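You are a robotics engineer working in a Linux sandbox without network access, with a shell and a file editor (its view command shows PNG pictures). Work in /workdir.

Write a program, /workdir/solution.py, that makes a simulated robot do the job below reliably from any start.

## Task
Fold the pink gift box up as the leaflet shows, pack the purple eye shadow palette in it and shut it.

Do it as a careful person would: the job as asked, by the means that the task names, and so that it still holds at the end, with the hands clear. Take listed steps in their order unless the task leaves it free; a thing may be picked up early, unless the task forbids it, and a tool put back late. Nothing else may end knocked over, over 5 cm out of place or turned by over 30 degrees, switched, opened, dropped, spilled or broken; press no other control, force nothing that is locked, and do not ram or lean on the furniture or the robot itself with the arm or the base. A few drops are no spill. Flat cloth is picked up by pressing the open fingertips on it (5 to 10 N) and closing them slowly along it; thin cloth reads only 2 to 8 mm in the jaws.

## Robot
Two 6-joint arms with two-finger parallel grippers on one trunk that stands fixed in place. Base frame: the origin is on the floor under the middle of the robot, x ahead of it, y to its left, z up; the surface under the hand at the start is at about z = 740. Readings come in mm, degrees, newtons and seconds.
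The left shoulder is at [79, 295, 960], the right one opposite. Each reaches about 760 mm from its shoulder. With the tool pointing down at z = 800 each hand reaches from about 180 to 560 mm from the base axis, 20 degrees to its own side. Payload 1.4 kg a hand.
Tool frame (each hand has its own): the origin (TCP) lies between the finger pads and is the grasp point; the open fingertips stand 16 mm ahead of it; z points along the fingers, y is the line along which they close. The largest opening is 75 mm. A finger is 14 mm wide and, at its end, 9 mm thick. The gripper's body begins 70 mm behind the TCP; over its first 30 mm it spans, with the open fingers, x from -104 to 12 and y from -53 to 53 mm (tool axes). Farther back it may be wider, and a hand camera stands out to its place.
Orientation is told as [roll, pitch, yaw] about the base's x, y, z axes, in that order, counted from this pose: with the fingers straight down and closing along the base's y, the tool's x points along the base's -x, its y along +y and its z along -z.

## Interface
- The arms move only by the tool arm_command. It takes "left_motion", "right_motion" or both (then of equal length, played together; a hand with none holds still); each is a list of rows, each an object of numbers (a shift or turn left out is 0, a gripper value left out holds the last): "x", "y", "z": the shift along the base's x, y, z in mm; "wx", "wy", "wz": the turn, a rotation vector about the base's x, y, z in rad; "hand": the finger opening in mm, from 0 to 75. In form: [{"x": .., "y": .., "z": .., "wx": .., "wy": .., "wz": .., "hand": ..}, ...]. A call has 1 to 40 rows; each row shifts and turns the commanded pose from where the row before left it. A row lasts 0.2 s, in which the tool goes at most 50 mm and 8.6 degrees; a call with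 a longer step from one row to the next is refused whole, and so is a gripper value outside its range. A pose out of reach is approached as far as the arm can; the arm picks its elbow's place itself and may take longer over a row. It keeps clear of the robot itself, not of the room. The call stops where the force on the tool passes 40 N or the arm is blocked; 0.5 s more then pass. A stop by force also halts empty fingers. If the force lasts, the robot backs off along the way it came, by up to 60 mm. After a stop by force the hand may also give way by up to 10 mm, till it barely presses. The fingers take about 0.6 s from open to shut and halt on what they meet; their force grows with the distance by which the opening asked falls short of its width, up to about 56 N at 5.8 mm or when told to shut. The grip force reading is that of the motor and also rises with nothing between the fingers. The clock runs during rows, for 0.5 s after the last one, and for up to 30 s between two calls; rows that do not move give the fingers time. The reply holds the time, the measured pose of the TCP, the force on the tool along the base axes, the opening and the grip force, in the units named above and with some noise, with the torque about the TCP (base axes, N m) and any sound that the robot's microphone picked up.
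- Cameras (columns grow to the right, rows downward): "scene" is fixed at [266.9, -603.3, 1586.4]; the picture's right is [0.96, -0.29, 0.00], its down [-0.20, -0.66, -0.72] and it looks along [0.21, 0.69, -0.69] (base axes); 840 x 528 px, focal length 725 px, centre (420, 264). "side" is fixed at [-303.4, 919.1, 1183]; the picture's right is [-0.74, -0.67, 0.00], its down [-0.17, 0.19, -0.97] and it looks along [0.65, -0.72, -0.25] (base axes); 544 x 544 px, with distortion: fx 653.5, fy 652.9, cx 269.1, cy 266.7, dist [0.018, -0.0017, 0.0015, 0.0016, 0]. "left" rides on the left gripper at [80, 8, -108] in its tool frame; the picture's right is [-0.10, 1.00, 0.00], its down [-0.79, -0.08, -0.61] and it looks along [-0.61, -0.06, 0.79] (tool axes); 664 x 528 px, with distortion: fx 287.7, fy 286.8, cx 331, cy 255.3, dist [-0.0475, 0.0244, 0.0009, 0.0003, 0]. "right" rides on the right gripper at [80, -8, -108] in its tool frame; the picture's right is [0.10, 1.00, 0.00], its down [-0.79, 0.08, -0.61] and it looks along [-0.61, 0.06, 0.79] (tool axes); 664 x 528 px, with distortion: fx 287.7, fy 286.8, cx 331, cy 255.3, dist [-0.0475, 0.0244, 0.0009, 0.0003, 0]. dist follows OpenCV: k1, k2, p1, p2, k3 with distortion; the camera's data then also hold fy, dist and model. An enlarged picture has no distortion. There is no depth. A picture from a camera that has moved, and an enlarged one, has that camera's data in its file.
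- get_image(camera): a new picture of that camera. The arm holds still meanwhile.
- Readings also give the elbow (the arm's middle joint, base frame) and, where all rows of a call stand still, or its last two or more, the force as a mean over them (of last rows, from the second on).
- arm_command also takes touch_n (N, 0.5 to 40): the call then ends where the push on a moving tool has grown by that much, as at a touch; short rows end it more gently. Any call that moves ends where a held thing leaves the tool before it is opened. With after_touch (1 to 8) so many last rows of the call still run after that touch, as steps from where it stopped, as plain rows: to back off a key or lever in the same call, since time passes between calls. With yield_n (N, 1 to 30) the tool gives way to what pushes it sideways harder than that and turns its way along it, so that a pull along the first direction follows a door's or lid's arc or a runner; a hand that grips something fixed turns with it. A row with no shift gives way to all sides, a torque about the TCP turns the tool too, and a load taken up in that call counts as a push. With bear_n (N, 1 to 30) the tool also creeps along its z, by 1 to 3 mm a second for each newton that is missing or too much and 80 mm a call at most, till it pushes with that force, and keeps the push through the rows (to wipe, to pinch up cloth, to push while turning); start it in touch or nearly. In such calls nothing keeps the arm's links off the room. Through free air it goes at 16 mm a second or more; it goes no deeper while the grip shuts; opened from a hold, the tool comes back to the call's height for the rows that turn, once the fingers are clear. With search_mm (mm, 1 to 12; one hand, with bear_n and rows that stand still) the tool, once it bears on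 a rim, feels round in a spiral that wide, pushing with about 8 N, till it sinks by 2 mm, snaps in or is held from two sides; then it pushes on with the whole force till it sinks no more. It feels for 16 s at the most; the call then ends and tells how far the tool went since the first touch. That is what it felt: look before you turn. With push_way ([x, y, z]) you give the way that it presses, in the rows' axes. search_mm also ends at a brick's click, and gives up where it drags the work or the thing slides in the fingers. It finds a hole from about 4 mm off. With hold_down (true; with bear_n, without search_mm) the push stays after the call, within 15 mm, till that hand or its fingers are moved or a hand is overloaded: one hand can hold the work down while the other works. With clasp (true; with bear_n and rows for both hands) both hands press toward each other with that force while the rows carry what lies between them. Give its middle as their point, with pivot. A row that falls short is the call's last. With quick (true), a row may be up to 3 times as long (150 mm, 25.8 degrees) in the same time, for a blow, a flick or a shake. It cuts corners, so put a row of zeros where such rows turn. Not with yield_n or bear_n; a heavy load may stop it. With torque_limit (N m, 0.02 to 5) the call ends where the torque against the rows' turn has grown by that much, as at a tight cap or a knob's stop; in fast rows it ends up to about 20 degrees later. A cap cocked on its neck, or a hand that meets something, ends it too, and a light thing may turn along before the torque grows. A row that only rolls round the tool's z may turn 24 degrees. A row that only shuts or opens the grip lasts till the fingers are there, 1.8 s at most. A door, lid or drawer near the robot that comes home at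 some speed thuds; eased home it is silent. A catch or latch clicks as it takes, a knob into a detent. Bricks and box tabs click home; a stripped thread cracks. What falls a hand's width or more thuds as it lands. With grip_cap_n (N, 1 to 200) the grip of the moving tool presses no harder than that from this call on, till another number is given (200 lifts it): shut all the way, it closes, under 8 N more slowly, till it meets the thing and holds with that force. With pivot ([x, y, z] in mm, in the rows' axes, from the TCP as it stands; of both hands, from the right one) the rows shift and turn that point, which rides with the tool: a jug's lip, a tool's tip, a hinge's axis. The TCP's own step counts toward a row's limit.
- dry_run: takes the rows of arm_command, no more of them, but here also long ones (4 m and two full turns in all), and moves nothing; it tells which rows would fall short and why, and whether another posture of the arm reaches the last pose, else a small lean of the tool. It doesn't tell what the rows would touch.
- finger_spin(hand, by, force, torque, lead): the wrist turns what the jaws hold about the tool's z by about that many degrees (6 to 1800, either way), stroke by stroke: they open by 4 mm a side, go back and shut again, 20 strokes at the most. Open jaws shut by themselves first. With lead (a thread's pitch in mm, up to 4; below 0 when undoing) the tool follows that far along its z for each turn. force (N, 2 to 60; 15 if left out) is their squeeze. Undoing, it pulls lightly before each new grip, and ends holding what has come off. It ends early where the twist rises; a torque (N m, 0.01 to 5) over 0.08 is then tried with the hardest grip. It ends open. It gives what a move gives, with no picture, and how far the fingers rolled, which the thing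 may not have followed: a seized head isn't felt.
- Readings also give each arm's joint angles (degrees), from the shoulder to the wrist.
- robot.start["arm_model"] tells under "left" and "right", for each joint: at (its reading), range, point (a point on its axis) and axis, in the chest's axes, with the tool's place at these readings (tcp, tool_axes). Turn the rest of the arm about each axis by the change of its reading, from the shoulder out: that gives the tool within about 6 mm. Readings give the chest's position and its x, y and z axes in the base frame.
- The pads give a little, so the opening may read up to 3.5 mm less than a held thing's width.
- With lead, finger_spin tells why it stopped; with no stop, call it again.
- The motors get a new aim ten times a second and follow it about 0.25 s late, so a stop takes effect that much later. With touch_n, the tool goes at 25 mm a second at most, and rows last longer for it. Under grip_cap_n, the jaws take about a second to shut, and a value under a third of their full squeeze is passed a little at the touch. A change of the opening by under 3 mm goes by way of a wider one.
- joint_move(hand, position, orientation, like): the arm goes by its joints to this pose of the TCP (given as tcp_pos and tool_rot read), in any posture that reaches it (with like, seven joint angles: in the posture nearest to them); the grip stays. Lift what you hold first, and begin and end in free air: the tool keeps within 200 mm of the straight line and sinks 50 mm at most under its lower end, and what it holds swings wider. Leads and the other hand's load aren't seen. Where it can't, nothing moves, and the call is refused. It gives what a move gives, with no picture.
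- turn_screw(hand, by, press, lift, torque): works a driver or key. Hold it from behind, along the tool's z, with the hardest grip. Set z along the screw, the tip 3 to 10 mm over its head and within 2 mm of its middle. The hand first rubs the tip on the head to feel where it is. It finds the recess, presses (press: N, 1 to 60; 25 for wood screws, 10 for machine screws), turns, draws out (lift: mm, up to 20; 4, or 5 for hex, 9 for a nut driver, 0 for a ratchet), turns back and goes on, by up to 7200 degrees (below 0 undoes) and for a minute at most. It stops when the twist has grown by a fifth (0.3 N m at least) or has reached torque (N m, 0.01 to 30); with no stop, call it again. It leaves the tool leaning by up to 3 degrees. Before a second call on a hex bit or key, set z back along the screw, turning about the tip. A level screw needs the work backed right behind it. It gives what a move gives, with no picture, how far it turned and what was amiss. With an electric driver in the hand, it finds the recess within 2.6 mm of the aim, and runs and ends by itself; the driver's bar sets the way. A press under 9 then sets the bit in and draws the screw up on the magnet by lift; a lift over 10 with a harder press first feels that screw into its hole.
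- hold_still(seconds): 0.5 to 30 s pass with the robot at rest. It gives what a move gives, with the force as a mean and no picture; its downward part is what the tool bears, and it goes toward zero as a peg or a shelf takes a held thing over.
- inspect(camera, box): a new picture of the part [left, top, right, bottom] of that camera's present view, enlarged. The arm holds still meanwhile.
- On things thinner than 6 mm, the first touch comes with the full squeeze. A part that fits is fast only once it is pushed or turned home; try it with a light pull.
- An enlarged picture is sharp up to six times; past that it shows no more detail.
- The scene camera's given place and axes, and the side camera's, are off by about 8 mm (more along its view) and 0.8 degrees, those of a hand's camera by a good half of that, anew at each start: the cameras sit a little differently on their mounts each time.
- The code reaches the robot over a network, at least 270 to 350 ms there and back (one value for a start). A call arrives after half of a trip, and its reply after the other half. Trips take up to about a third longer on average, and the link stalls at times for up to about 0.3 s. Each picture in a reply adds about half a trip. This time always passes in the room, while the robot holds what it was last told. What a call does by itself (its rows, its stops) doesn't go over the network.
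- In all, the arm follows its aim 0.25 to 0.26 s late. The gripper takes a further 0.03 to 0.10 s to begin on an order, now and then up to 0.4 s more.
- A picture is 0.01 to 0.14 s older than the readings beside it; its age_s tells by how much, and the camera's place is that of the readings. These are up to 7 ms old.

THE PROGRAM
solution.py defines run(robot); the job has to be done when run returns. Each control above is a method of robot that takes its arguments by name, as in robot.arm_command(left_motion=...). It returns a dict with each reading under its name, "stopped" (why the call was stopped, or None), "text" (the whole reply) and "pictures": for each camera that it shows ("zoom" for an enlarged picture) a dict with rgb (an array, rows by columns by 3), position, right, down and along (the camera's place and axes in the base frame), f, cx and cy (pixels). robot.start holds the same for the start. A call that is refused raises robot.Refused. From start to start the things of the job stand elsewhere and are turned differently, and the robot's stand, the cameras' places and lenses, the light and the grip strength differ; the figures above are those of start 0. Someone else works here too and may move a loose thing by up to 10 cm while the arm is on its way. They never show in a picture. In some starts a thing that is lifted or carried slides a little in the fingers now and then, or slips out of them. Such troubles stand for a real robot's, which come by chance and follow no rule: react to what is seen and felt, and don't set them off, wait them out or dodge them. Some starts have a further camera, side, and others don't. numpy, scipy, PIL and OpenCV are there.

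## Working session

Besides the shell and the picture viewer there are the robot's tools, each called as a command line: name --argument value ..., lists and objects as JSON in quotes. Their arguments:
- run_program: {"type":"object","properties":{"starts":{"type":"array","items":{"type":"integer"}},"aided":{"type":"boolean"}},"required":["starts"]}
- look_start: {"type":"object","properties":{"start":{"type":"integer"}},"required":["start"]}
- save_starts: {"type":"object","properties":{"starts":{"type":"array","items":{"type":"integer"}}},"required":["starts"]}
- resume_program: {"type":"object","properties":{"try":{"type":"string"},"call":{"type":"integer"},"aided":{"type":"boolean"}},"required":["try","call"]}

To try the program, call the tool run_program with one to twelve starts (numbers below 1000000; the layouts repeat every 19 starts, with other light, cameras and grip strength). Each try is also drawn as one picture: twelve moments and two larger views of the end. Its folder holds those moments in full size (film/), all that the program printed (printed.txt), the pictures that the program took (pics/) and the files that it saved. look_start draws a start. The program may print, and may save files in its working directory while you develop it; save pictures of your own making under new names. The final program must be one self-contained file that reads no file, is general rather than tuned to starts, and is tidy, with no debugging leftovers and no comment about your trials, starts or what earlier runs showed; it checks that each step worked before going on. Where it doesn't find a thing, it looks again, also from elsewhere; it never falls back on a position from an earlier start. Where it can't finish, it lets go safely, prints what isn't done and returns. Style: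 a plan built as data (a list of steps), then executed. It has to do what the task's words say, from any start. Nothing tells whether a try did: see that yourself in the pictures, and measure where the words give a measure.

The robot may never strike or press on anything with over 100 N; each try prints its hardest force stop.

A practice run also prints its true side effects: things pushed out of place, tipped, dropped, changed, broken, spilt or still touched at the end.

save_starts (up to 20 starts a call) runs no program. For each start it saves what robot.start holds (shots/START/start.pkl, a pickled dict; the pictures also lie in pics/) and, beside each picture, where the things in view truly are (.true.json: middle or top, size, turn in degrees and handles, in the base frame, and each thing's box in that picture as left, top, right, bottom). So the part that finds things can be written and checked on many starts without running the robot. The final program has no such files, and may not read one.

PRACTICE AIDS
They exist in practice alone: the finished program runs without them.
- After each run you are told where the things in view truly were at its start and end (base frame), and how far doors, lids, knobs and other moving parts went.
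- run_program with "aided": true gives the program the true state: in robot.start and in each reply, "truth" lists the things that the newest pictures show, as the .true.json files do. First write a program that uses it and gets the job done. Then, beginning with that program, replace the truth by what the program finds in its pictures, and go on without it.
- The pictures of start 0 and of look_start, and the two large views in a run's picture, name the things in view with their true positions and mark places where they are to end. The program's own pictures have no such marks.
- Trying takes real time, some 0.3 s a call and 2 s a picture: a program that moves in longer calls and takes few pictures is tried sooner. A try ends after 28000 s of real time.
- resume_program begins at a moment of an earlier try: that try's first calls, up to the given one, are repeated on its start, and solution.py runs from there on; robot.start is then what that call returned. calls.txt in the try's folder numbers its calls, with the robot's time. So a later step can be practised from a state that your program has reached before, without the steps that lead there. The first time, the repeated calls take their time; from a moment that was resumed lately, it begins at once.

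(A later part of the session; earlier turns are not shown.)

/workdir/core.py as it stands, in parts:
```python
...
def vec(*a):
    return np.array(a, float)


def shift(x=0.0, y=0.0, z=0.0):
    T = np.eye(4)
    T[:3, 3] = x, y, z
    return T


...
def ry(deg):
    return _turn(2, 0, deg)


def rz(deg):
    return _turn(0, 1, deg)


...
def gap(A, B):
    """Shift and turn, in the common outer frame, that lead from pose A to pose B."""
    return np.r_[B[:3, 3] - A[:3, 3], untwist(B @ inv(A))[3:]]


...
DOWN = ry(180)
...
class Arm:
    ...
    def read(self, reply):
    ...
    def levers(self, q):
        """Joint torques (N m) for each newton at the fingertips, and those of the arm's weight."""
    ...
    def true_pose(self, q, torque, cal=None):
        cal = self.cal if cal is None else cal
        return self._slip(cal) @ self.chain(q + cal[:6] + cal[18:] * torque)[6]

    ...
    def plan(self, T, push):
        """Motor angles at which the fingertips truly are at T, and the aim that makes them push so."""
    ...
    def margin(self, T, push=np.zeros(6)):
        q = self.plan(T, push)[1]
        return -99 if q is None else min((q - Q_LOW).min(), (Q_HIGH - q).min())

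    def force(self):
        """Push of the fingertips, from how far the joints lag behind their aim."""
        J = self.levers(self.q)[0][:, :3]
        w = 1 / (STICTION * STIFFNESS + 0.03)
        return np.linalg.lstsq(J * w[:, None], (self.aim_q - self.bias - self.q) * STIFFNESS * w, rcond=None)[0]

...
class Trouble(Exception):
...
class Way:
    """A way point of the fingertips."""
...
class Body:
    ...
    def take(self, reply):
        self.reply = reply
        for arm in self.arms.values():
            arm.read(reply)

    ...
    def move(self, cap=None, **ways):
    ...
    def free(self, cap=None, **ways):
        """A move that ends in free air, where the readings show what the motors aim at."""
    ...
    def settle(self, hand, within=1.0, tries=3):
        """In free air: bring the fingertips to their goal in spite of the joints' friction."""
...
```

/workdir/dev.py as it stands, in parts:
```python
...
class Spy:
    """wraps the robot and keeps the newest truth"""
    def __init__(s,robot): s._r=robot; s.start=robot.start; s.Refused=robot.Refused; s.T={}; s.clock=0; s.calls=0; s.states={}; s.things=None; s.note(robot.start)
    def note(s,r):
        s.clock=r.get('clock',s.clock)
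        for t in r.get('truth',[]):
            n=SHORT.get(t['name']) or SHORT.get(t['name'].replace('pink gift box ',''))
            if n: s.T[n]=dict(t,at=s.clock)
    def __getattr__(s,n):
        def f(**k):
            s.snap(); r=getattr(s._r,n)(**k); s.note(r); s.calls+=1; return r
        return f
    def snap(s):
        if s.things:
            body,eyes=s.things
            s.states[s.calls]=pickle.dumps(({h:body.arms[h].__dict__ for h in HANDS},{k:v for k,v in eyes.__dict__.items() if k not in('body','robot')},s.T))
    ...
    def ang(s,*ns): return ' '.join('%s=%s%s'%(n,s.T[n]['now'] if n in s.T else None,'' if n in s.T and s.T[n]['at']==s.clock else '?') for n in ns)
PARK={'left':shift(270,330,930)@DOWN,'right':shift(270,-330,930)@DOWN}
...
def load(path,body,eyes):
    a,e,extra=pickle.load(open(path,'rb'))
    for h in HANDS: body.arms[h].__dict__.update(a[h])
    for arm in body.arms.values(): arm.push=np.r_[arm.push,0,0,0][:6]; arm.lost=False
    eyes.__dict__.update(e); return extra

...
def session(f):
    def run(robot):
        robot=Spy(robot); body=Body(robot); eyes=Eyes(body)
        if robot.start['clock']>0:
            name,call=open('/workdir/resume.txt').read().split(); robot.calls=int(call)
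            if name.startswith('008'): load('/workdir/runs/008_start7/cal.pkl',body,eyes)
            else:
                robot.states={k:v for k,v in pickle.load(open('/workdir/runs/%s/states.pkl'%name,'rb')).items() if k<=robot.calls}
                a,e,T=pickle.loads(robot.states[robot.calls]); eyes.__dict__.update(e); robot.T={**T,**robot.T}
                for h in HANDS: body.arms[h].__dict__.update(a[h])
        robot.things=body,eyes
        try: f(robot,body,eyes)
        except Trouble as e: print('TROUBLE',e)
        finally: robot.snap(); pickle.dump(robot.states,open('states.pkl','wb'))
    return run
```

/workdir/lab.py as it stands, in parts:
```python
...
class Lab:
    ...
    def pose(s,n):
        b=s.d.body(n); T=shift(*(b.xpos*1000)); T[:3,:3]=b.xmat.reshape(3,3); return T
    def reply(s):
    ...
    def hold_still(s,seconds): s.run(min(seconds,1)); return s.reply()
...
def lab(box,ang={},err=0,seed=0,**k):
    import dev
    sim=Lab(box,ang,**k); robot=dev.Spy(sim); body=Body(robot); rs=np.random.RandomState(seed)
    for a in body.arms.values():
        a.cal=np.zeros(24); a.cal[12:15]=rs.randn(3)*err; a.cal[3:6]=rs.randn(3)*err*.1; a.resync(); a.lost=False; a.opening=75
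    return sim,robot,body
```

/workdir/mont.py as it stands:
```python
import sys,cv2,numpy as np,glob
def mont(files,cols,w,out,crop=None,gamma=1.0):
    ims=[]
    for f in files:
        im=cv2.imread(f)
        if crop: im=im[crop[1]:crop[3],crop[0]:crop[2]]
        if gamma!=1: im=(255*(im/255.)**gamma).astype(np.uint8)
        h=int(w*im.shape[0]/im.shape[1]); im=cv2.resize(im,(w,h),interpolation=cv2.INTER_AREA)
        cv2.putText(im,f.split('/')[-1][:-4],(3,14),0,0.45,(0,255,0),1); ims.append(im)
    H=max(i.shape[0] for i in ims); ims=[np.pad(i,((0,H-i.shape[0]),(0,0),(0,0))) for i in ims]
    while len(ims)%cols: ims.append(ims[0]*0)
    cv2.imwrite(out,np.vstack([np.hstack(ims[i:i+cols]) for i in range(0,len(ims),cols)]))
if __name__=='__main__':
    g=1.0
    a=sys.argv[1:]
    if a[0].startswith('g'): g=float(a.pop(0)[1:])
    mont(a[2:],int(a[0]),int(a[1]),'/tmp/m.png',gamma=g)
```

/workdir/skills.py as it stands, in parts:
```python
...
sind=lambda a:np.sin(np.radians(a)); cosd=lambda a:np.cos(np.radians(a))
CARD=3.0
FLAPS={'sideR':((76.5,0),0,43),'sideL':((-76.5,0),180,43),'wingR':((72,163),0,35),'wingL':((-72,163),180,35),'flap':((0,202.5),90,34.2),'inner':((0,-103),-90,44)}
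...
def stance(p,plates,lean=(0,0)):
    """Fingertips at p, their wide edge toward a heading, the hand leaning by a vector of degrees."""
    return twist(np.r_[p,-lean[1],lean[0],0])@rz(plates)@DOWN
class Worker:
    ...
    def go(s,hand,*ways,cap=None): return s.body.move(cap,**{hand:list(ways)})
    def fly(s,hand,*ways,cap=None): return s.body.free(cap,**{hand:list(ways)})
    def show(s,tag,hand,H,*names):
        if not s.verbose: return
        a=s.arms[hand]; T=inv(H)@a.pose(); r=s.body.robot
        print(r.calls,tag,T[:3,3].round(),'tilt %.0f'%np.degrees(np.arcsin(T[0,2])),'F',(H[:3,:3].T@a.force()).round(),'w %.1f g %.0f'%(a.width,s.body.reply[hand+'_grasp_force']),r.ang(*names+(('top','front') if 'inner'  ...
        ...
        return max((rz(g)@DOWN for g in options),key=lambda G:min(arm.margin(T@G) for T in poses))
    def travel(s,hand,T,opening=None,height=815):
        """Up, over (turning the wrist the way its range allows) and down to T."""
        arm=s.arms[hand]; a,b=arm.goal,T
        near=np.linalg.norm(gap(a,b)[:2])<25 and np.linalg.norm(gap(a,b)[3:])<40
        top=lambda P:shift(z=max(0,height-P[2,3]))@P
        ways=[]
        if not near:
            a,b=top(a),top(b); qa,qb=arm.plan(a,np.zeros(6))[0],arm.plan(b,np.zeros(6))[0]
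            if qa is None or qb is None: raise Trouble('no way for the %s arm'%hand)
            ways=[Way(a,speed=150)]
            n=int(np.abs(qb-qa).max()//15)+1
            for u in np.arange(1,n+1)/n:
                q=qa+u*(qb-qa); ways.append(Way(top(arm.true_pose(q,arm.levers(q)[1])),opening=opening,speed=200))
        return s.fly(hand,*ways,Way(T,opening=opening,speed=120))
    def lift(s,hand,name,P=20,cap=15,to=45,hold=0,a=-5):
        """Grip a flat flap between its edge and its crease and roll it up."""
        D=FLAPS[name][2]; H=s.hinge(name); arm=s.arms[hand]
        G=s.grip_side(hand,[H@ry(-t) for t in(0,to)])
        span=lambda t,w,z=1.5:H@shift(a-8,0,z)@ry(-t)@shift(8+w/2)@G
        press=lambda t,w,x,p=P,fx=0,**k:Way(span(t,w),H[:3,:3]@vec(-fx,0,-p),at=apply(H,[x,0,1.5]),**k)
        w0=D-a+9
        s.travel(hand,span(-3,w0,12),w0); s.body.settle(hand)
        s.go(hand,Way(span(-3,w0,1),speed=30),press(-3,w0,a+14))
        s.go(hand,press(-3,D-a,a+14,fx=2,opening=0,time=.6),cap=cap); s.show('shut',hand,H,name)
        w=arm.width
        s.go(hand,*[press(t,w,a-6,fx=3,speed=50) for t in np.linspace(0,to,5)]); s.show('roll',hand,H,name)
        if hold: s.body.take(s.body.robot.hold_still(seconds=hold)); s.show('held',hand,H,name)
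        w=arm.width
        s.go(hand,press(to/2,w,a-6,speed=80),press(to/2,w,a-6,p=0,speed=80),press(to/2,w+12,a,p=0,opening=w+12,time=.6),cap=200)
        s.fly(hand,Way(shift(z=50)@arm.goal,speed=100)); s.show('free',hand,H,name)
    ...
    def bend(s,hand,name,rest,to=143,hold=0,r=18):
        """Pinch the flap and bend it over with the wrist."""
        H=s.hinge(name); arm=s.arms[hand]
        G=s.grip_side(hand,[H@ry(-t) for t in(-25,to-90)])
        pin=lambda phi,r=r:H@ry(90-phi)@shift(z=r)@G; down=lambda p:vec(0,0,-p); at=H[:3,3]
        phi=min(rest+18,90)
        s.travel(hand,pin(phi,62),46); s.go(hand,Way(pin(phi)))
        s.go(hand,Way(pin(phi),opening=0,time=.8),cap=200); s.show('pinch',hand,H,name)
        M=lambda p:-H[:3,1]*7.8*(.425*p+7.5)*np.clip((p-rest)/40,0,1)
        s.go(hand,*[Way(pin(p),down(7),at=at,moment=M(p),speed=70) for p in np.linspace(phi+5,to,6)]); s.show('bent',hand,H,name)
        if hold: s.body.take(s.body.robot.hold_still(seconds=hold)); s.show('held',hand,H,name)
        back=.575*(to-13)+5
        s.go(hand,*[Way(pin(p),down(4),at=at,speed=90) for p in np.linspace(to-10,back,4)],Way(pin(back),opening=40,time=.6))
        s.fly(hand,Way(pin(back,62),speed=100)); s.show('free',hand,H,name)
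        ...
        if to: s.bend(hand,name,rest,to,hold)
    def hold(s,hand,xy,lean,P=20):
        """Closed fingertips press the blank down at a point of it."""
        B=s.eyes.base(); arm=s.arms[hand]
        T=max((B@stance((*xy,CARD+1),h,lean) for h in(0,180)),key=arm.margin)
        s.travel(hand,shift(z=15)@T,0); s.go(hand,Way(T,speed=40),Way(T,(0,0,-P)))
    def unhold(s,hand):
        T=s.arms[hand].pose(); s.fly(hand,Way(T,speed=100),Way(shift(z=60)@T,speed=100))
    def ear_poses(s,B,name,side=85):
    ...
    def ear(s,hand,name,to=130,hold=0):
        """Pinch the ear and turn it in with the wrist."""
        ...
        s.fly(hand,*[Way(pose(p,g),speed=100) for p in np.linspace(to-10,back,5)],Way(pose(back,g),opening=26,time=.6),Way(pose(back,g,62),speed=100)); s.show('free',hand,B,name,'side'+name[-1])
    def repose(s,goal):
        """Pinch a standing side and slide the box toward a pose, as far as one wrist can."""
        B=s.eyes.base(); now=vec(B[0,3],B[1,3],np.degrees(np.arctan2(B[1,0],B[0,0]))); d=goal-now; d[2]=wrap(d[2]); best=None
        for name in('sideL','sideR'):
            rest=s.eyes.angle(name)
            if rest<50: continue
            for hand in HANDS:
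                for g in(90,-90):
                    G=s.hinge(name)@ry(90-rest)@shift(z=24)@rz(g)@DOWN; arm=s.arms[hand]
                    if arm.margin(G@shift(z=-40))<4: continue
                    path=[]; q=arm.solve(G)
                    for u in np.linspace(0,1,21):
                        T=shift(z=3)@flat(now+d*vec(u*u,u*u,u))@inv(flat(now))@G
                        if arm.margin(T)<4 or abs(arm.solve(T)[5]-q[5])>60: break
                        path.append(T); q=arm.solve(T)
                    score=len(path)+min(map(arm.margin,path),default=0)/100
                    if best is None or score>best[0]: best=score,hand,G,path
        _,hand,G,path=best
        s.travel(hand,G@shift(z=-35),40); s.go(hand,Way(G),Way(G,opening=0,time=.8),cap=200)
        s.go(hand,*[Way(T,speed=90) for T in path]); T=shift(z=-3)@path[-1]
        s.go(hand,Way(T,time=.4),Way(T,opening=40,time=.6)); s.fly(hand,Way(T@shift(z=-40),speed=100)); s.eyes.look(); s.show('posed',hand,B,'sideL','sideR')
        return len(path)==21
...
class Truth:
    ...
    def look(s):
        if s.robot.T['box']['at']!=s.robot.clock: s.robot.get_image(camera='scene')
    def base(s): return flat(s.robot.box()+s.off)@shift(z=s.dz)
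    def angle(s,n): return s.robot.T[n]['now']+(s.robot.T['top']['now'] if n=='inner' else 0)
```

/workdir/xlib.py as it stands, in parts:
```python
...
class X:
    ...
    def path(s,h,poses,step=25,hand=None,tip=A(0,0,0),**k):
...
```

View /workdir/runs/024_start7/film.png

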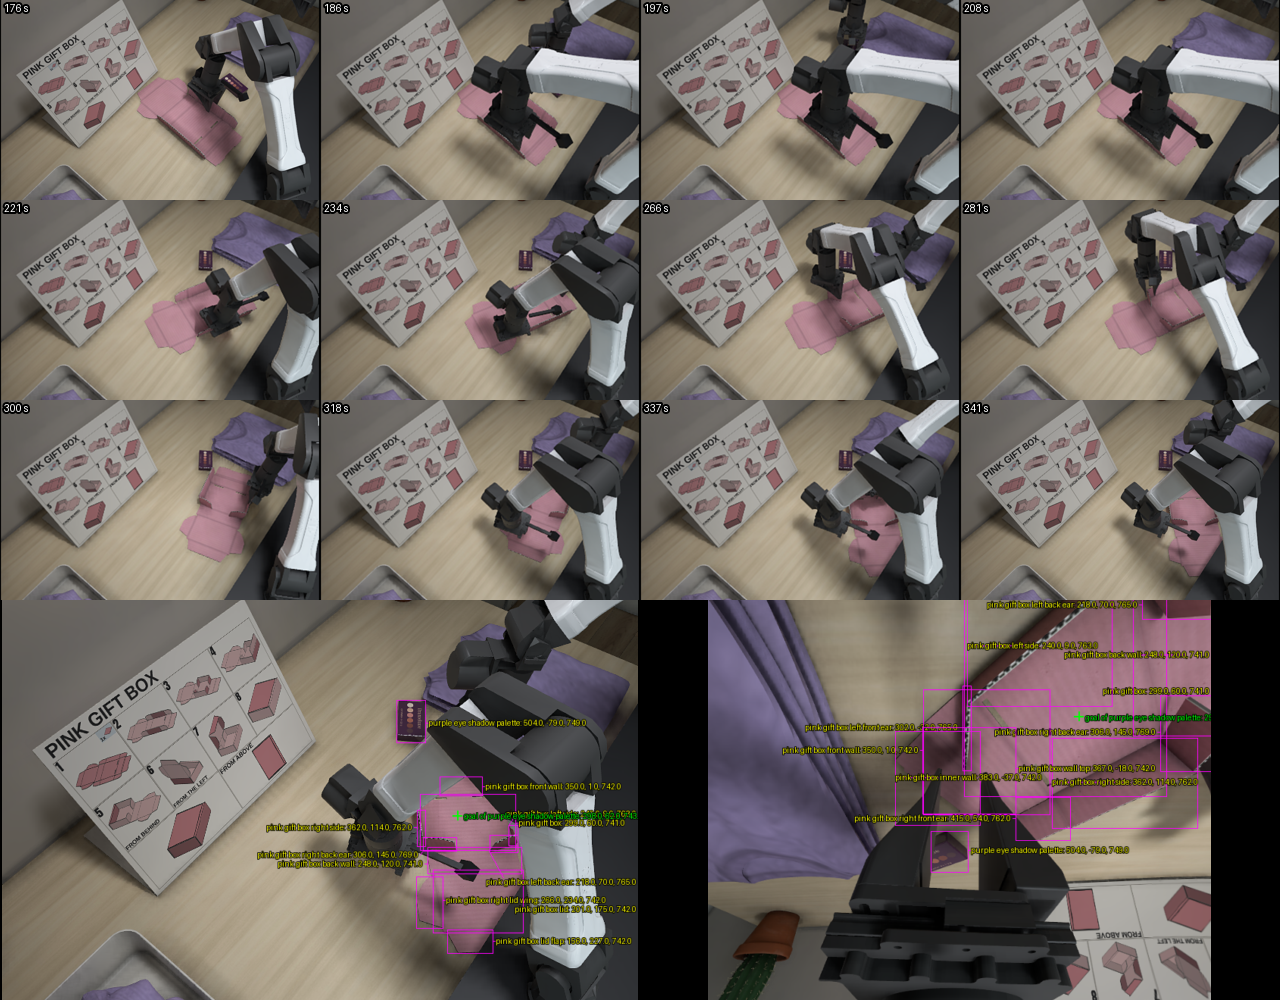

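```bash
cd /workdir && ls runs/024_start7 runs/024_start7/film; sed -n '100,130p' runs/024_start7/calls.txt | cut -c1-170; echo; sed -n '100,125p' runs/023_start7/calls.txt | cut -c1-170
```

```text
runs/024_start7:
calls.txt
film
film.png
printed.txt
solution.py
states.pkl

runs/024_start7/film:
00_176s.png
01_186s.png
02_197s.png
03_208s.png
04_221s.png
05_234s.png
06_266s.png
07_281s.png
08_300s.png
09_318s.png
10_337s.png
11_341s.png
100 258.8 s arm_command
101 261.9 s arm_command
102 266.4 s arm_command
103 277.1 s hold_still
104 281.4 s arm_command
105 284.0 s arm_command
106 287.3 s arm_command
107 291.7 s arm_command
108 294.6 s arm_command
109 299.7 s arm_command
110 301.6 s arm_command
111 302.9 s arm_command
112 307.2 s arm_command
113 308.3 s arm_command
114 311.2 s arm_command
115 313.8 s arm_command
116 318.3 s arm_command
117 319.2 s arm_command
118 321.8 s arm_command
119 326.3 s arm_command
120 337.1 s hold_still
121 341.3 s arm_command

100 259.7 s arm_command
101 262.8 s arm_command
102 267.3 s arm_command
103 278.2 s hold_still
104 282.5 s arm_command
105 285.2 s arm_command
106 288.6 s arm_command
107 292.9 s arm_command
108 295.8 s arm_command
109 300.9 s arm_command
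110 303.2 s arm_command
111 304.5 s arm_command
112 308.9 s arm_command
113 310.0 s arm_command
114 312.9 s arm_command
115 315.4 s arm_command
116 320.0 s arm_command
117 321.0 s arm_command
118 324.2 s arm_command
119 328.7 s arm_command
120 339.5 s hold_still
121 343.9 s arm_command
```

```bash
cd /workdir && ls runs/023_start7/film; python3 mont.py 2 640 runs/024_start7/film/08* runs/024_start7/film/09* runs/023_start7/film/08* runs/023_start7/film/09*; python3 - <<'E'
import pickle,sys; sys.path.insert(0,'/workdir')
from dev import *
S=pickle.load(open('runs/023_start7/states.pkl','rb'))
for k in range(108,119):
    a,e,T=pickle.loads(S[k]); print(k,[ (a[h]['goal'][:3,3].round(),a[h]['q'].round()) for h in HANDS])
E
```

```text
00_176s.png
01_181s.png
02_192s.png
03_204s.png
04_219s.png
05_231s.png
06_268s.png
07_283s.png
08_301s.png
09_320s.png
10_340s.png
11_344s.png
108 [(array([284., 140., 762.]), array([-48.,  16., 138.,  17.,  -1.,  68.])), (array([ 270., -330.,  930.]), array([ -6.,  -2., 114.,  70.,   2.,  -7.]))]
109 [(array([263.,  19., 765.]), array([-61.,  36., 105.,  35.,  -5.,  15.])), (array([ 270., -330.,  930.]), array([ -6.,  -2., 114.,  70.,   2.,  -7.]))]
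110 [(array([263.,  19., 762.]), array([-61.,  36., 105.,  34.,  -5.,  15.])), (array([ 270., -330.,  930.]), array([ -6.,  -2., 114.,  70.,   2.,  -7.]))]
111 [(array([259.,  18., 802.]), array([-61.,  31., 103.,  42.,  -5.,  15.])), (array([ 270., -330.,  930.]), array([ -6.,  -2., 114.,  70.,   2.,  -7.]))]
112 [(array([270., 330., 930.]), array([  6.,  -5., 116.,  66.,   1.,   7.])), (array([ 270., -330.,  930.]), array([ -6.,  -2., 113.,  70.,   2.,  -7.]))]
113 [(array([270., 330., 930.]), array([  6.,  -5., 116.,  66.,   1.,   7.])), (array([ 270., -330.,  930.]), array([ -6.,  -2., 113.,  70.,   2.,  -7.]))]
114 [(array([325., 195., 756.]), array([ -8.,  23., 133.,  13.,  20., -23.])), (array([ 270., -330.,  930.]), array([ -7.,  -2., 113.,  70.,   2.,  -7.]))]
115 [(array([325., 195., 740.]), array([ -7.,  26., 134.,  10.,  19., -23.])), (array([ 270., -330.,  930.]), array([ -7.,  -2., 113.,  71.,   2.,  -7.]))]
116 [(array([325., 195., 740.]), array([ -7.,  26., 134.,  10.,  19., -23.])), (array([286., -69., 798.]), array([ 39.,  16., 127.,  34.,   4., 105.]))]
117 [(array([325., 195., 740.]), array([ -7.,  26., 134.,  10.,  19., -23.])), (array([286., -69., 798.]), array([ 39.,  16., 127.,  34.,   4., 106.]))]
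118 [(array([325., 195., 740.]), array([ -7.,  26., 134.,  10.,  19., -23.])), (array([290., -68., 758.]), array([ 39.,  23., 129.,  24.,   4., 105.]))]
```

View /tmp/m.png

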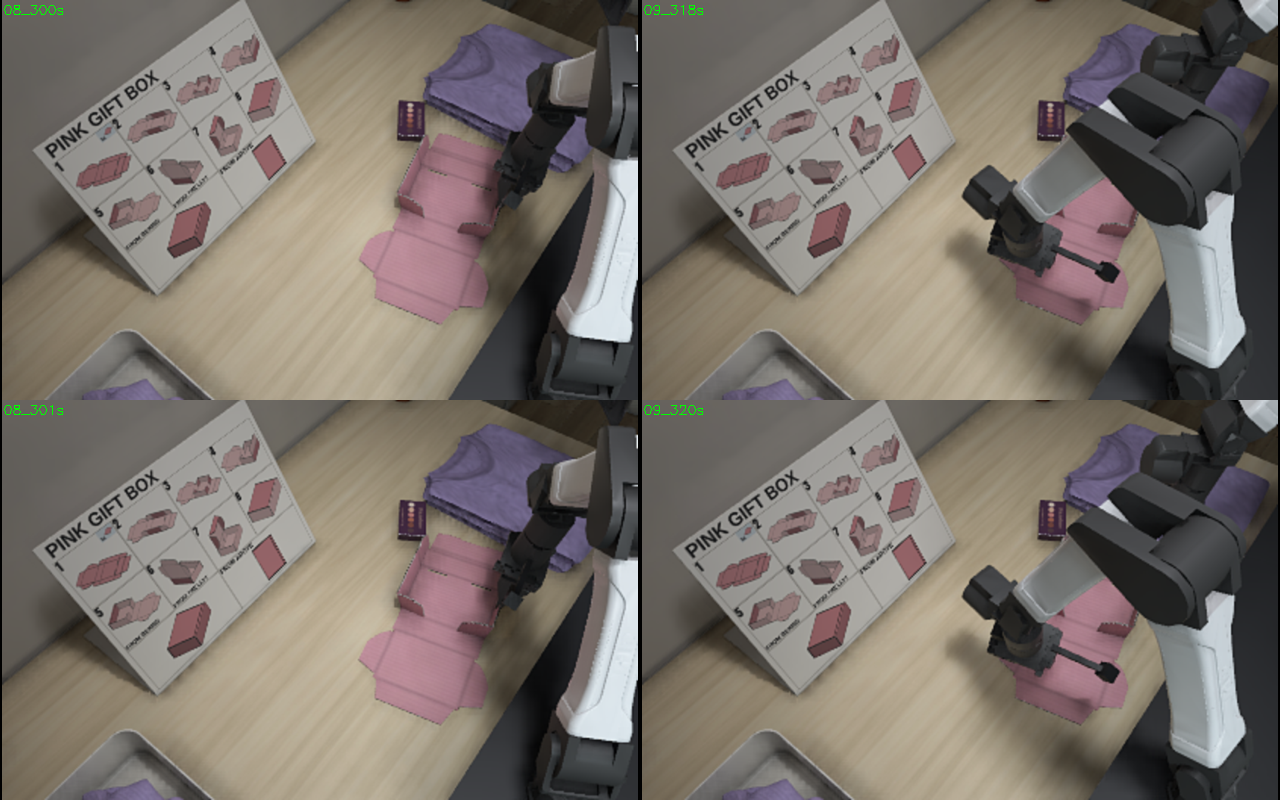

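```bash
cd /workdir && python3 - <<'E'
s=open('dev.py').read()
s=s.replace("s.snap(); r=getattr(s._r,n)(**k); s.note(r); s.calls+=1; return r","s.snap(); r=getattr(s._r,n)(**k); s.note(r); s.calls+=1; s.log[s.calls]=(n,{a:b for a,b in r.items() if a not in('pictures','truth')}); return r")
s=s.replace("s.states={};","s.states={}; s.log={};")
s=s.replace("pickle.dump(robot.states,open('states.pkl','wb'))","pickle.dump(robot.states,open('states.pkl','wb')); pickle.dump(robot.log,open('log.pkl','wb'))")
open('dev.py','w').write(s)
s=open('skills.py').read()
s=s.replace("""        s.travel(hand,shift(z=15)@T,0); s.go(hand,Way(T,speed=40),Way(T,(0,0,-P)))""","""        s.travel(hand,shift(z=15)@T,0)
        if not s.go(hand,Way(T,speed=40),Way(T,(0,0,-P))): raise Trouble('hold')
        print('hold ft',s.body.reply.get(hand+'_ft_force'),arm.force())""")
s=s.replace("""            if qa is None or qb is None: raise""","""            if qa is None: a=arm.goal; qa=arm.plan(a,np.zeros(6))[0]
            if qb is None: raise""")
open('skills.py','w').write(s)
E
cat > solution.py <<'E'
import sys; sys.path.insert(0,'/workdir')
from dev import *
@session
def run(robot,body,eyes):
  tr=Truth(robot,eyes.off,-3.5); w=Worker(body,tr)
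  park=lambda h:w.travel(h,PARK[h])
  tr.look(); w.hold('left',(30,150),(0,20),P=12)
  for n in ('fearL','fearR'): tr.look(); w.ear('right',n,hold=10)
  w.unhold('left'); park('right'); tr.look(); w.repose(vec(360,100,-25)); park('right'); tr.look(); print(robot.calls,robot.ang('sideL','sideR','fearL','fearR','bearL','bearR'))
  w.lift('left','inner',a=-2,cap=16,to=45,hold=5); park('left'); tr.look(); print(robot.calls,robot.ang('inner','top','fearL','fearR'))
E
echo "023_start7 113" > resume.txt
```

```text
(no output)
```

resume_program --try "023_start7" --call 113 --aided true

```text
start 7: the program ran to its end; ended at 341 s after 8 calls; force stops 1, the hardest at 40 N; side effects: none; picture: runs/025_start7/film.png
truly, at the start (base frame, mm): pink gift box middle [373.0, 186.0, 741.0], turned -96.0 degrees; purple eye shadow palette middle [352.0, -36.0, 749.0], turned 166.0 degrees; pink gift box inside top [374.0, 186.0, 743.0], turned -96.0 degrees; pink gift box right front ear middle [283.0, 97.0, 741.0], turned to -0.0 degrees (shut 90.0, open 0.0); pink gift box right side middle [363.0, 88.0, 741.0], turned to -0.0 degrees (shut 90.0, open 0.0); pink gift box left front ear middle [303.0, 292.0, 741.0], turned to -0.0 degrees (shut 90.0, open 0.0); pink gift box front wall middle [295.0, 194.0, 741.0], turned to -0.0 degrees (shut 90.0, open 0.0); pink gift box wall top middle [270.0, 197.0, 741.0], turned to -0.0 degrees (shut 90.0, open 0.0); pink gift box left side middle [383.0, 284.0, 741.0], turned to -0.0 degrees (shut 90.0, open 0.0); pink gift box inner wall middle [246.0, 199.0, 741.0], turned to 0.0 degrees (shut 90.0, open 0.0); pink gift box right back ear middle [440.0, 81.0, 741.0], turned to 0.0 degrees (shut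 90.0, open 0.0); pink gift box left back ear middle [460.0, 275.0, 741.0], turned to 0.0 degrees (shut 90.0, open 0.0); pink gift box back wall middle [451.0, 178.0, 741.0], turned to -0.0 degrees (shut 90.0, open 0.0); pink gift box right lid wing middle [517.0, 83.0, 741.0], turned to 0.0 degrees (shut 90.0, open 0.0); pink gift box left lid wing middle [535.0, 257.0, 741.0], turned to 0.0 degrees (shut 90.0, open 0.0); folded lilac t-shirt middle [369.0, -284.0, 769.0], turned -89.0 degrees
truly, at the end (base frame, mm): pink gift box middle [288.0, 58.0, 741.0], turned 47.0 degrees; purple eye shadow palette middle [504.0, -79.0, 749.0], turned 122.0 degrees; pink gift box inside top [287.0, 59.0, 743.0], turned 47.0 degrees; pink gift box left front ear middle [300.0, -35.0, 764.0], turned to 44.9 degrees (shut 90.0, open 0.0); pink gift box right back ear middle [286.0, 143.0, 769.0], turned to 74.2 degrees (shut 90.0, open 0.0); pink gift box right side middle [345.0, 118.0, 762.0], turned to 72.9 degrees (shut 90.0, open 0.0); pink gift box front wall middle [345.0, 4.0, 742.0], turned to 0.3 degrees (shut 90.0, open 0.0); pink gift box wall top middle [363.0, -13.0, 742.0], turned to -0.1 degrees (shut 90.0, open 0.0); pink gift box right lid wing middle [237.0, 227.0, 742.0], turned to 0.3 degrees (shut 90.0, open 0.0); pink gift box inner wall middle [381.0, -30.0, 742.0], turned to 0.1 degrees (shut 90.0, open 0.0); pink gift box left side middle [235.0, 1.0, 763.0], turned to 85.6 degrees (shut 90.0, open 0.0); pink gift box back wall middle [231.0, 111.0, 741.0], turned to -0.0 degrees (shut 90.0, open 0.0); pink gift box right front ear middle [404.0, 63.0, 762.0], turned to -1.0 degrees (shut 90.0, open 0.0); pink gift box left back ear middle [207.0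, 59.0, 765.0], turned to 73.7 degrees (shut 90.0, open 0.0); pink gift box lid middle [178.0, 162.0, 742.0], turned to 0.3 degrees (shut 90.0, open 0.0); pink gift box lid flap middle [129.0, 209.0, 742.0], turned to 0.2 degrees (shut 90.0, open 0.0)
truly, parts that move: pink gift box right front ear turns from 90 (shut) to 0 (open) degrees: -0 at the start, -1.1 to -0 on the way, -1 at the end; pink gift box right side turns from 90 (shut) to 0 (open) degrees: -0 at the start, -0 to 79.3 on the way, 72.9 at the end; pink gift box left front ear turns from 90 (shut) to 0 (open) degrees: -0 at the start, -1 to 96.7 on the way, 44.9 at the end; pink gift box front wall turns from 90 (shut) to 0 (open) degrees: -0 at the start, -0.1 to 0.3 on the way, 0.3 at the end; pink gift box wall top turns from 90 (shut) to 0 (open) degrees: -0 at the start, -0.3 to -0 on the way, -0.1 at the end; pink gift box left side turns from 90 (shut) to 0 (open) degrees: -0 at the start, -0 to 87.9 on the way, 85.6 at the end; pink gift box inner wall turns from 90 (shut) to 0 (open) degrees: 0 at the start, 0 to 0.3 on the way, 0.1 at the end; pink gift box right back ear turns from 90 (shut) to 0 (open) degrees: 0 at the start, -1.1 to 129.8 on the way, 74.2 at the end
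hold ft [0.5, -0.8, 13.6] [  0.8  -0.6 -13.1]
margins [14, 49, 42] 0
   NOTE 118 ['stopped in row 7 (left hand): the force on the tool passed its limit at 40 N (the readings are from after the stop); the commanded pose is now the mea']
118 pinch [-71. -93.  21.] tilt 3 F [0. 0. 0.] w 1.7 g 51 fearL=8.7 sideL=86.3 [338.  36.  13.]
119 bent [-46. -25.  24.] tilt 3 F [ 0. -0.  0.] w 1.7 g 51 fearL=96.5 sideL=87.8 [289.  59.  47.]
121 free [-42. -67.  66.] tilt 3 F [0. 0. 1.] w 25.7 g 0 fearL=44.9 sideL=85.6 [288.  58.  47.]
margins [15, 15, 15] 180
TROUBLE no way for the right arm
```

```bash
cd /workdir && python3 - <<'E'
import pickle
L=pickle.load(open('runs/025_start7/log.pkl','rb'))
for k,(n,r) in L.items(): print(k,r['clock'],r['left_tcp_pos'],r['left_ft_force'],r['left_moment'],r['right_ft_force'],r['right_grip_width'])
print(L[118][1]['text'][:600])
E
```

```text
114 311.2 [327.1, 192.8, 773.6] [0.4, 0.2, 1.4] [0.0, 0.04, 0.02] [1.0, -0.1, 0.5] 0.0
115 313.5 [327.2, 193.7, 760.6] [0.5, -0.8, 13.6] [0.11, 0.09, 0.0] [0.3, 0.1, 0.4] 0.0
116 318.1 [327.2, 193.6, 760.6] [0.4, 0.0, 13.2] [0.07, 0.08, 0.0] [-0.3, -0.1, 1.7] 36.1
117 319.2 [327.2, 193.6, 760.6] [-0.5, 0.2, 13.6] [0.09, 0.08, 0.01] [-0.3, 0.5, -1.8] 36.1
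118 321.3 [329.5, 188.9, 766.4] [0.0, 0.5, 1.6] [-0.05, 0.04, 0.0] [-0.5, -0.4, -0.6] 1.7
119 325.8 [329.5, 191.1, 765.3] [0.6, -0.2, 1.2] [-0.05, 0.06, 0.03] [0.7, 0.0, 1.2] 1.7
120 336.7 [328.9, 191.0, 765.0] [-0.4, 0.8, 0.8] [-0.04, 0.07, 0.05] [1.5, 0.0, 1.4] 1.7
121 341.1 [328.7, 191.1, 764.8] [-0.1, -0.2, 0.6] [-0.04, 0.02, 0.02] [-0.7, 0.1, -2.5] 25.7
clock: 321.3
left_tcp_pos: [329.5, 188.9, 766.4]
left_tool_rot: [-23.4, -2.2, 14.0]
left_ft_force: [0.0, 0.5, 1.6]
left_moment: [-0.05, 0.04, 0.0]
left_grip_width: 0.0
left_grasp_force: 0.0
left_joint angles: [7.4, 25.2, 0.0, 133.0, 10.8, 69.1, 23.0]
left_elbow: [191.3, 284.5, 1202.6]
right_tcp_pos: [291.7, -74.3, 773.5]
right_tool_rot: [1.7, -2.4, -67.0]
right_ft_force: [-0.5, -0.4, -0.6]
right_moment: [0.05, 0.03, -0.05]
right_grip_width: 1.7
right_grasp_force: 50.6
right_joint angles: [38.2, 25.3, 0.0, 125.1, 28.6, 92.8, 105.1]
right_elbow: [159.7, -218.9, 1198.7]
right joints allow a turn 
```

```bash
cd /workdir
python3 - <<'E'
s=open('/workdir/skills.py').read()
a=s.index("    def hold("); b=s.index("    def repose")
new='''    def both(s,cap=None,**ways):
        if not s.body.move(cap,**ways): raise Trouble('a move was stopped')
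    def hover(s,hand,xy,lean):
        """Closed fingertips come to stand just over a point of the blank."""
        B=s.eyes.base(); arm=s.arms[hand]
        T=max((B@stance((*xy,CARD+1),h,lean) for h in(0,180)),key=arm.margin)
        s.travel(hand,shift(z=10)@T,0); return T
    def shut(s,T,start):
        return [Way(T,opening=start),Way(T,opening=9,time=.8),Way(T,opening=0,time=.4)]
    def ear_poses(s,B,name,side=85):
        sx,sy=(1 if name[-1]=='R' else -1),(1 if name[0]=='b' else -1)
        H=B@shift(sx*76.5,sy*53.2,CARD/2)@ry(sx*(90-side))
        return lambda psi,g,z=19:H@rz(sy*(90+sx*psi))@shift(42,0,z)@rz(g)@DOWN
    def ear(s,hand,name,to=135,hold=0):
        """Pinch the ear and turn it in with the wrist, while the other hand holds the blank."""
        arm=s.arms[hand]; B=s.eyes.base(); pose=s.ear_poses(B,name,87); other=OTHER[hand]
        out=shift(*B[:3,0]*(1 if name[-1]=='R' else -1)*32*sind(87-s.eyes.angle('side'+name[-1])))
        g=max((0,180),key=lambda g:min(arm.margin(pose(p,g)) for p in np.linspace(8,to,9)))
        K=s.hover(other,*(((0,-120),(0,-20)) if name[0]=='b' else((25,150),(0,20))))
        s.travel(hand,out@pose(8,g,58),36); s.body.settle(hand,2)
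        s.go(hand,*s.shut(out@pose(8,g),36),Way(pose(8,g)),cap=200); s.show('pinch',hand,B,name,'side'+name[-1])
        s.both(**{other:[Way(K,speed=40),Way(K,(0,0,-12))],hand:[Way(pose(8,g),time=1.4)]+[Way(pose(p,g),speed=100) for p in np.linspace(20,to,9)]}); s.show('bent',hand,B,name,'side'+name[-1])
        if hold: s.body.take(s.body.robot.hold_still(seconds=hold))
        back=.575*(to-13)+10
        s.go(hand,*[Way(pose(p,g),speed=100) for p in np.linspace(to-10,back,5)])
        s.body.free(**{other:[Way(K,speed=100),Way(shift(z=10)@K)],hand:[Way(pose(back,g),opening=26,time=.6),Way(pose(back,g,58),speed=100)]}); s.show('free',hand,B,name,'side'+name[-1])
'''
s=s[:a]+new+s[b:]
s=s.replace("CARD=3.0","CARD=3.0; OTHER={'left':'right','right':'left'}")
s=s.replace("s.go(hand,Way(G),Way(G,opening=0,time=.8),cap=200)","s.go(hand,*s.shut(G,40),cap=200)")
s=s.replace("""s.travel(hand,pin(phi,62),46); s.go(hand,Way(pin(phi)))
        s.go(hand,Way(pin(phi),opening=0,time=.8),cap=200)""","""s.travel(hand,pin(phi,62),46)
        s.go(hand,*s.shut(pin(phi),46),cap=200)""")
a=s.index("    def travel("); b=s.index("    def lift(")
s=s[:a]+'''    def travel(s,hand,T,opening=None,height=815):
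        """Up, over (turning the wrist the way its range allows) and down to T."""
        arm=s.arms[hand]; a,b=arm.goal,T; Z=np.zeros(6)
        near=np.linalg.norm(gap(a,b)[:2])<25 and np.linalg.norm(gap(a,b)[3:])<40
        def top(P):
            for pull in np.arange(0,.3,.02):
                U=shift(*(arm.root[:2,3]-P[:2,3])*pull,max(0,height-P[2,3]))@P
                if arm.margin(U)>2: return U
            raise Trouble('no way for the %s arm'%hand)
        ways=[]
        if not near:
            a,b=top(a),top(b); qa,qb=arm.plan(a,Z)[0],arm.plan(b,Z)[0]
            ways=[Way(a,speed=150)]
            n=int(np.abs(qb-qa).max()//15)+1
            for u in np.arange(1,n+1)/n:
                q=qa+u*(qb-qa); ways.append(Way(top(arm.true_pose(q,arm.levers(q)[1])),opening=opening,speed=200))
        return s.fly(hand,*ways,Way(T,opening=opening,speed=120))
'''+s[b:]
open('/workdir/skills.py','w').write(s)
E
cat > /tmp/t1.py <<'E'
import sys; sys.path.insert(0,'/workdir')
from lab import *; from dev import *; from skills import *
sim,robot,body=lab((341,36,14),{'sideR':73,'sideL':82},err=1.5); w=Worker(body,Truth(robot))
for n in ('fearL','fearR'): w.ear('right',n)
E
python3 /tmp/t1.py
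cat > solution.py <<'E'
import sys; sys.path.insert(0,'/workdir')
from dev import *
@session
def run(robot,body,eyes):
  tr=Truth(robot,eyes.off,-3.5); w=Worker(body,tr)
  park=lambda h:w.travel(h,PARK[h])
  for n in ('fearL','fearR'): tr.look(); w.ear('right',n,hold=10)
  park('right'); tr.look(); w.repose(vec(360,100,-25)); park('right'); tr.look(); print(robot.calls,robot.ang('sideL','sideR','fearL','fearR','bearL','bearR'))
  w.lift('left','inner',a=-2,cap=16,to=45,hold=5); park('left'); tr.look(); print(robot.calls,robot.ang('inner','top','fearL','fearR'))
E
```

```text
3 pinch [-71. -92.  22.] tilt 3 F [ 0. -0. -1.] w 2.8 g 56 fearL=3.8 sideL=86.6 [336.  40.  18.]
4 bent [-45. -31.  25.] tilt 3 F [-1.  1. -2.] w 2.8 g 56 fearL=128.5 sideL=85.6 [339.  39.  20.]
6 free [-36. -60.  64.] tilt 3 F [-0.  0.  0.] w 26.0 g 0 fearL=66.4 sideL=82.0 [339.  39.  20.]
10 pinch [ 71. -95.  22.] tilt -3 F [ 0.  0. -0.] w 2.8 g 55 fearR=6.1 sideR=86.4 [337.  42.  18.]
11 bent [ 48. -28.  23.] tilt -3 F [ 0.  1. -0.] w 2.8 g 56 fearR=132.0 sideR=86.4 [340.  39.  18.]
13 free [ 40. -59.  65.] tilt -2 F [-0. -0.  0.] w 26.0 g 0 fearR=68.4 sideR=73.0 [338.  38.  18.]
```

```bash
cd /workdir && python3 - <<'E'
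s=open('/workdir/skills.py').read()
a=s.index("    def ear("); b=s.index("    def repose")
t=s[a:b].replace("pose(8,","pose(2,").replace("linspace(8,","linspace(2,").replace("36),Way(pose(2,g)),cap","36),cap").replace("[Way(pose(2,g),time=1.4)]","[Way(out@pose(2,g),time=1.2),Way(pose(2,g))]")
open('/workdir/skills.py','w').write(s[:a]+t+s[b:])
E
python3 /tmp/t1.py
```

```text
3 pinch [-78. -95.  21.] tilt 3 F [ 0.  0. -1.] w 2.8 g 56 fearL=2.4 sideL=86.7 [338.  35.  14.]
4 bent [-47. -29.  24.] tilt 3 F [-0.  1. -1.] w 2.8 g 56 fearL=133.6 sideL=86.5 [342.  33.  15.]
6 free [-36. -60.  64.] tilt 3 F [-0.  0.  1.] w 26.0 g 0 fearL=69.4 sideL=82.0 [342.  33.  15.]
12 pinch [ 82. -96.  20.] tilt -3 F [ 0.  0. -1.] w 2.8 g 56 fearR=2.1 sideR=86.5 [346.  34.  15.]
13 bent [ 50. -29.  22.] tilt -3 F [-0.  1. -0.] w 2.8 g 55 fearR=133.0 sideR=86.5 [344.  30.  14.]
15 free [ 40. -59.  65.] tilt -2 F [-0. -0.  0.] w 26.0 g 0 fearR=69.0 sideR=73.0 [342.  30.  13.]
```

resume_program --try "023_start7" --call 113 --aided true

```text
start 7: the program ran to its end; ended at 436 s after 37 calls; force stops 0; side effects: none; picture: runs/026_start7/film.png
truly, at the start (base frame, mm): pink gift box middle [373.0, 186.0, 741.0], turned -96.0 degrees; purple eye shadow palette middle [352.0, -36.0, 749.0], turned 166.0 degrees; pink gift box inside top [374.0, 186.0, 743.0], turned -96.0 degrees; pink gift box right front ear middle [283.0, 97.0, 741.0], turned to -0.0 degrees (shut 90.0, open 0.0); pink gift box right side middle [363.0, 88.0, 741.0], turned to -0.0 degrees (shut 90.0, open 0.0); pink gift box left front ear middle [303.0, 292.0, 741.0], turned to -0.0 degrees (shut 90.0, open 0.0); pink gift box front wall middle [295.0, 194.0, 741.0], turned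 to -0.0 degrees (shut 90.0, open 0.0); pink gift box wall top middle [270.0, 197.0, 741.0], turned to -0.0 degrees (shut 90.0, open 0.0); pink gift box left side middle [383.0, 284.0, 741.0], turned to -0.0 degrees (shut 90.0, open 0.0); pink gift box inner wall middle [246.0, 199.0, 741.0], turned to 0.0 degrees (shut 90.0, open 0.0); pink gift box right back ear middle [440.0, 81.0, 741.0], turned to 0.0 degrees (shut 90.0, open 0.0); pink gift box left back ear middle [460.0, 275.0, 741.0], turned to 0.0 degrees (shut 90.0, open 0.0); pink gift box back wall middle [451.0, 178.0, 741.0], turned to -0.0 degrees (shut 90.0, open 0.0); pink gift box right lid wing middle [517.0, 83.0, 741.0], turned to 0.0 degrees (shut 90.0, open 0.0); pink gift box left lid wing middle [535.0, 257.0, 741.0], turned to 0.0 degrees (shut 90.0, open 0.0); folded lilac t-shirt middle [369.0, -284.0, 769.0], turned -89.0 degrees
truly, at the end (base frame, mm): pink gift box middle [377.0, 101.0, 741.0], turned -30.0 degrees; purple eye shadow palette middle [504.0, -79.0, 749.0], turned 122.0 degrees; pink gift box inside top [378.0, 102.0, 743.0], turned -30.0 degrees; folded lilac t-shirt middle [368.0, -284.0, 769.0], turned -89.0 degrees; folded lilac t-shirt middle [386.0, -279.0, 749.0], turned -91.0 degrees; pink gift box left lid wing middle [377.0, 278.0, 742.0], turned to 0.1 degrees (shut 90.0, open 0.0); pink gift box left back ear middle [359.0, 180.0, 765.0], turned to 73.7 degrees (shut 90.0, open 0.0); pink gift box left side middle [309.0, 140.0, 763.0], turned to 84.7 degrees (shut 90.0, open 0.0); pink gift box lid middle [452.0, 232.0, 742.0], turned to 0.1 degrees (shut 90.0, open 0.0); pink gift box back wall middle [416.0, 169.0, 742.0], turned to 0.0 degrees (shut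 90.0, open 0.0); pink gift box lid flap middle [486.0, 291.0, 742.0], turned to 0.6 degrees (shut 90.0, open 0.0); pink gift box left front ear middle [303.0, 76.0, 765.0], turned to 78.5 degrees (shut 90.0, open 0.0); pink gift box right back ear middle [459.0, 123.0, 769.0], turned to 74.2 degrees (shut 90.0, open 0.0); pink gift box right lid wing middle [529.0, 191.0, 742.0], turned to 0.2 degrees (shut 90.0, open 0.0); pink gift box front wall middle [338.0, 33.0, 742.0], turned to 0.1 degrees (shut 90.0, open 0.0); pink gift box right side middle [449.0, 60.0, 762.0], turned to 73.4 degrees (shut 90.0, open 0.0)
truly, parts that move: pink gift box right front ear turns from 90 (shut) to 0 (open) degrees: -0 at the start, -1 to 130.8 on the way, 76.9 at the end; pink gift box right side turns from 90 (shut) to 0 (open) degrees: -0 at the start, -0 to 89.8 on the way, 73.4 at the end; pink gift box left front ear turns from 90 (shut) to 0 (open) degrees: -0 at the start, -0.9 to 132.9 on the way, 78.5 at the end; pink gift box front wall turns from 90 (shut) to 0 (open) degrees: -0 at the start, -0.2 to 0.9 on the way, 0.1 at the end; pink gift box wall top turns from 90 (shut) to 0 (open) degrees: -0 at the start, -0.9 to 6.8 on the way, -0.9 at the end; pink gift box left side turns from 90 (shut) to 0 (open) degrees: -0 at the start, -0 to 88.8 on the way, 84.7 at the end; pink gift box inner wall turns from 90 (shut) to 0 (open) degrees: 0 at the start, 0 to 41.7 on the way, 16 at the end; pink gift box right back ear turns from 90 (shut) to 0 (open) degrees: 0 at the start, 0 to 74.2 on the way, 74.2 at the end
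118 pinch [-80. -95.  18.] tilt 3 F [-0. -1.  2.] w 1.7 g 50 fearL=0.7 sideL=86.9 [331.  37.  16.]
119 bent [-50. -23.  21.] tilt 2 F [ 0. -0. -0.] w 1.7 g 51 fearL=132.8 sideL=88.8 [331.  36.  16.]
122 free [-39. -59.  62.] tilt 3 F [ 0. -0.  1.] w 25.7 g 0 fearL=78.9 sideL=85.6 [331.  36.  16.]
128 pinch [ 84. -93.  19.] tilt -3 F [ 0. -0. -2.] w 1.9 g 50 fearR=0.9 sideR=86.6 [336.  39.  15.]
129 bent [ 54. -27.  22.] tilt -1 F [-0.  1. -0.] w 1.9 g 51 fearR=130.8 sideR=89.5 [335.  39.  15.]
132 free [ 38. -61.  60.] tilt -3 F [0. 0. 2.] w 25.9 g 0 fearR=76.7 sideR=73.4 [335.  38.  15.]
138 posed [-16.  95.  65.] tilt 3 F [-0.  0.  1.] w 39.3 g 0 sideL=84.7 sideR=73.3 [361.  92. -26.]
139 sideL=84.7 sideR=73.3 fearL=78.7 fearR=76.7 bearL=73.7 bearR=74.2
145 shut [25.  0.  1.] tilt -3 F [ -1.   1. -20.] w 42.5 g 13 inner=0.3 top=0.3 front=-0.1 [360.  90. -26.]
146 roll [12. -1. 21.] tilt 43 F [ -5.   2. -14.] w 27.1 g 12 inner=39.7 top=6.8 front=-0.2 [374.  95. -31.]
147 held [13. -2. 21.] tilt 43 F [ -5.   2. -14.] w 26.8 g 13 inner=41.7 top=4.8 front=-0.2 [375.  95. -31.]
   NOTE 148 ['stopped in row 2 (left hand): the held thing left the tool; the commanded pose is now the measured one']
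149 free [-1. -1. 56.] tilt 38 F [-0. -0.  1.] w 0.3 g 39 inner=16.0 top=-0.9 front=0.1 [377. 101. -30.]
150 inner=16.0? top=-0.9? fearL=78.5 fearR=76.9?
```

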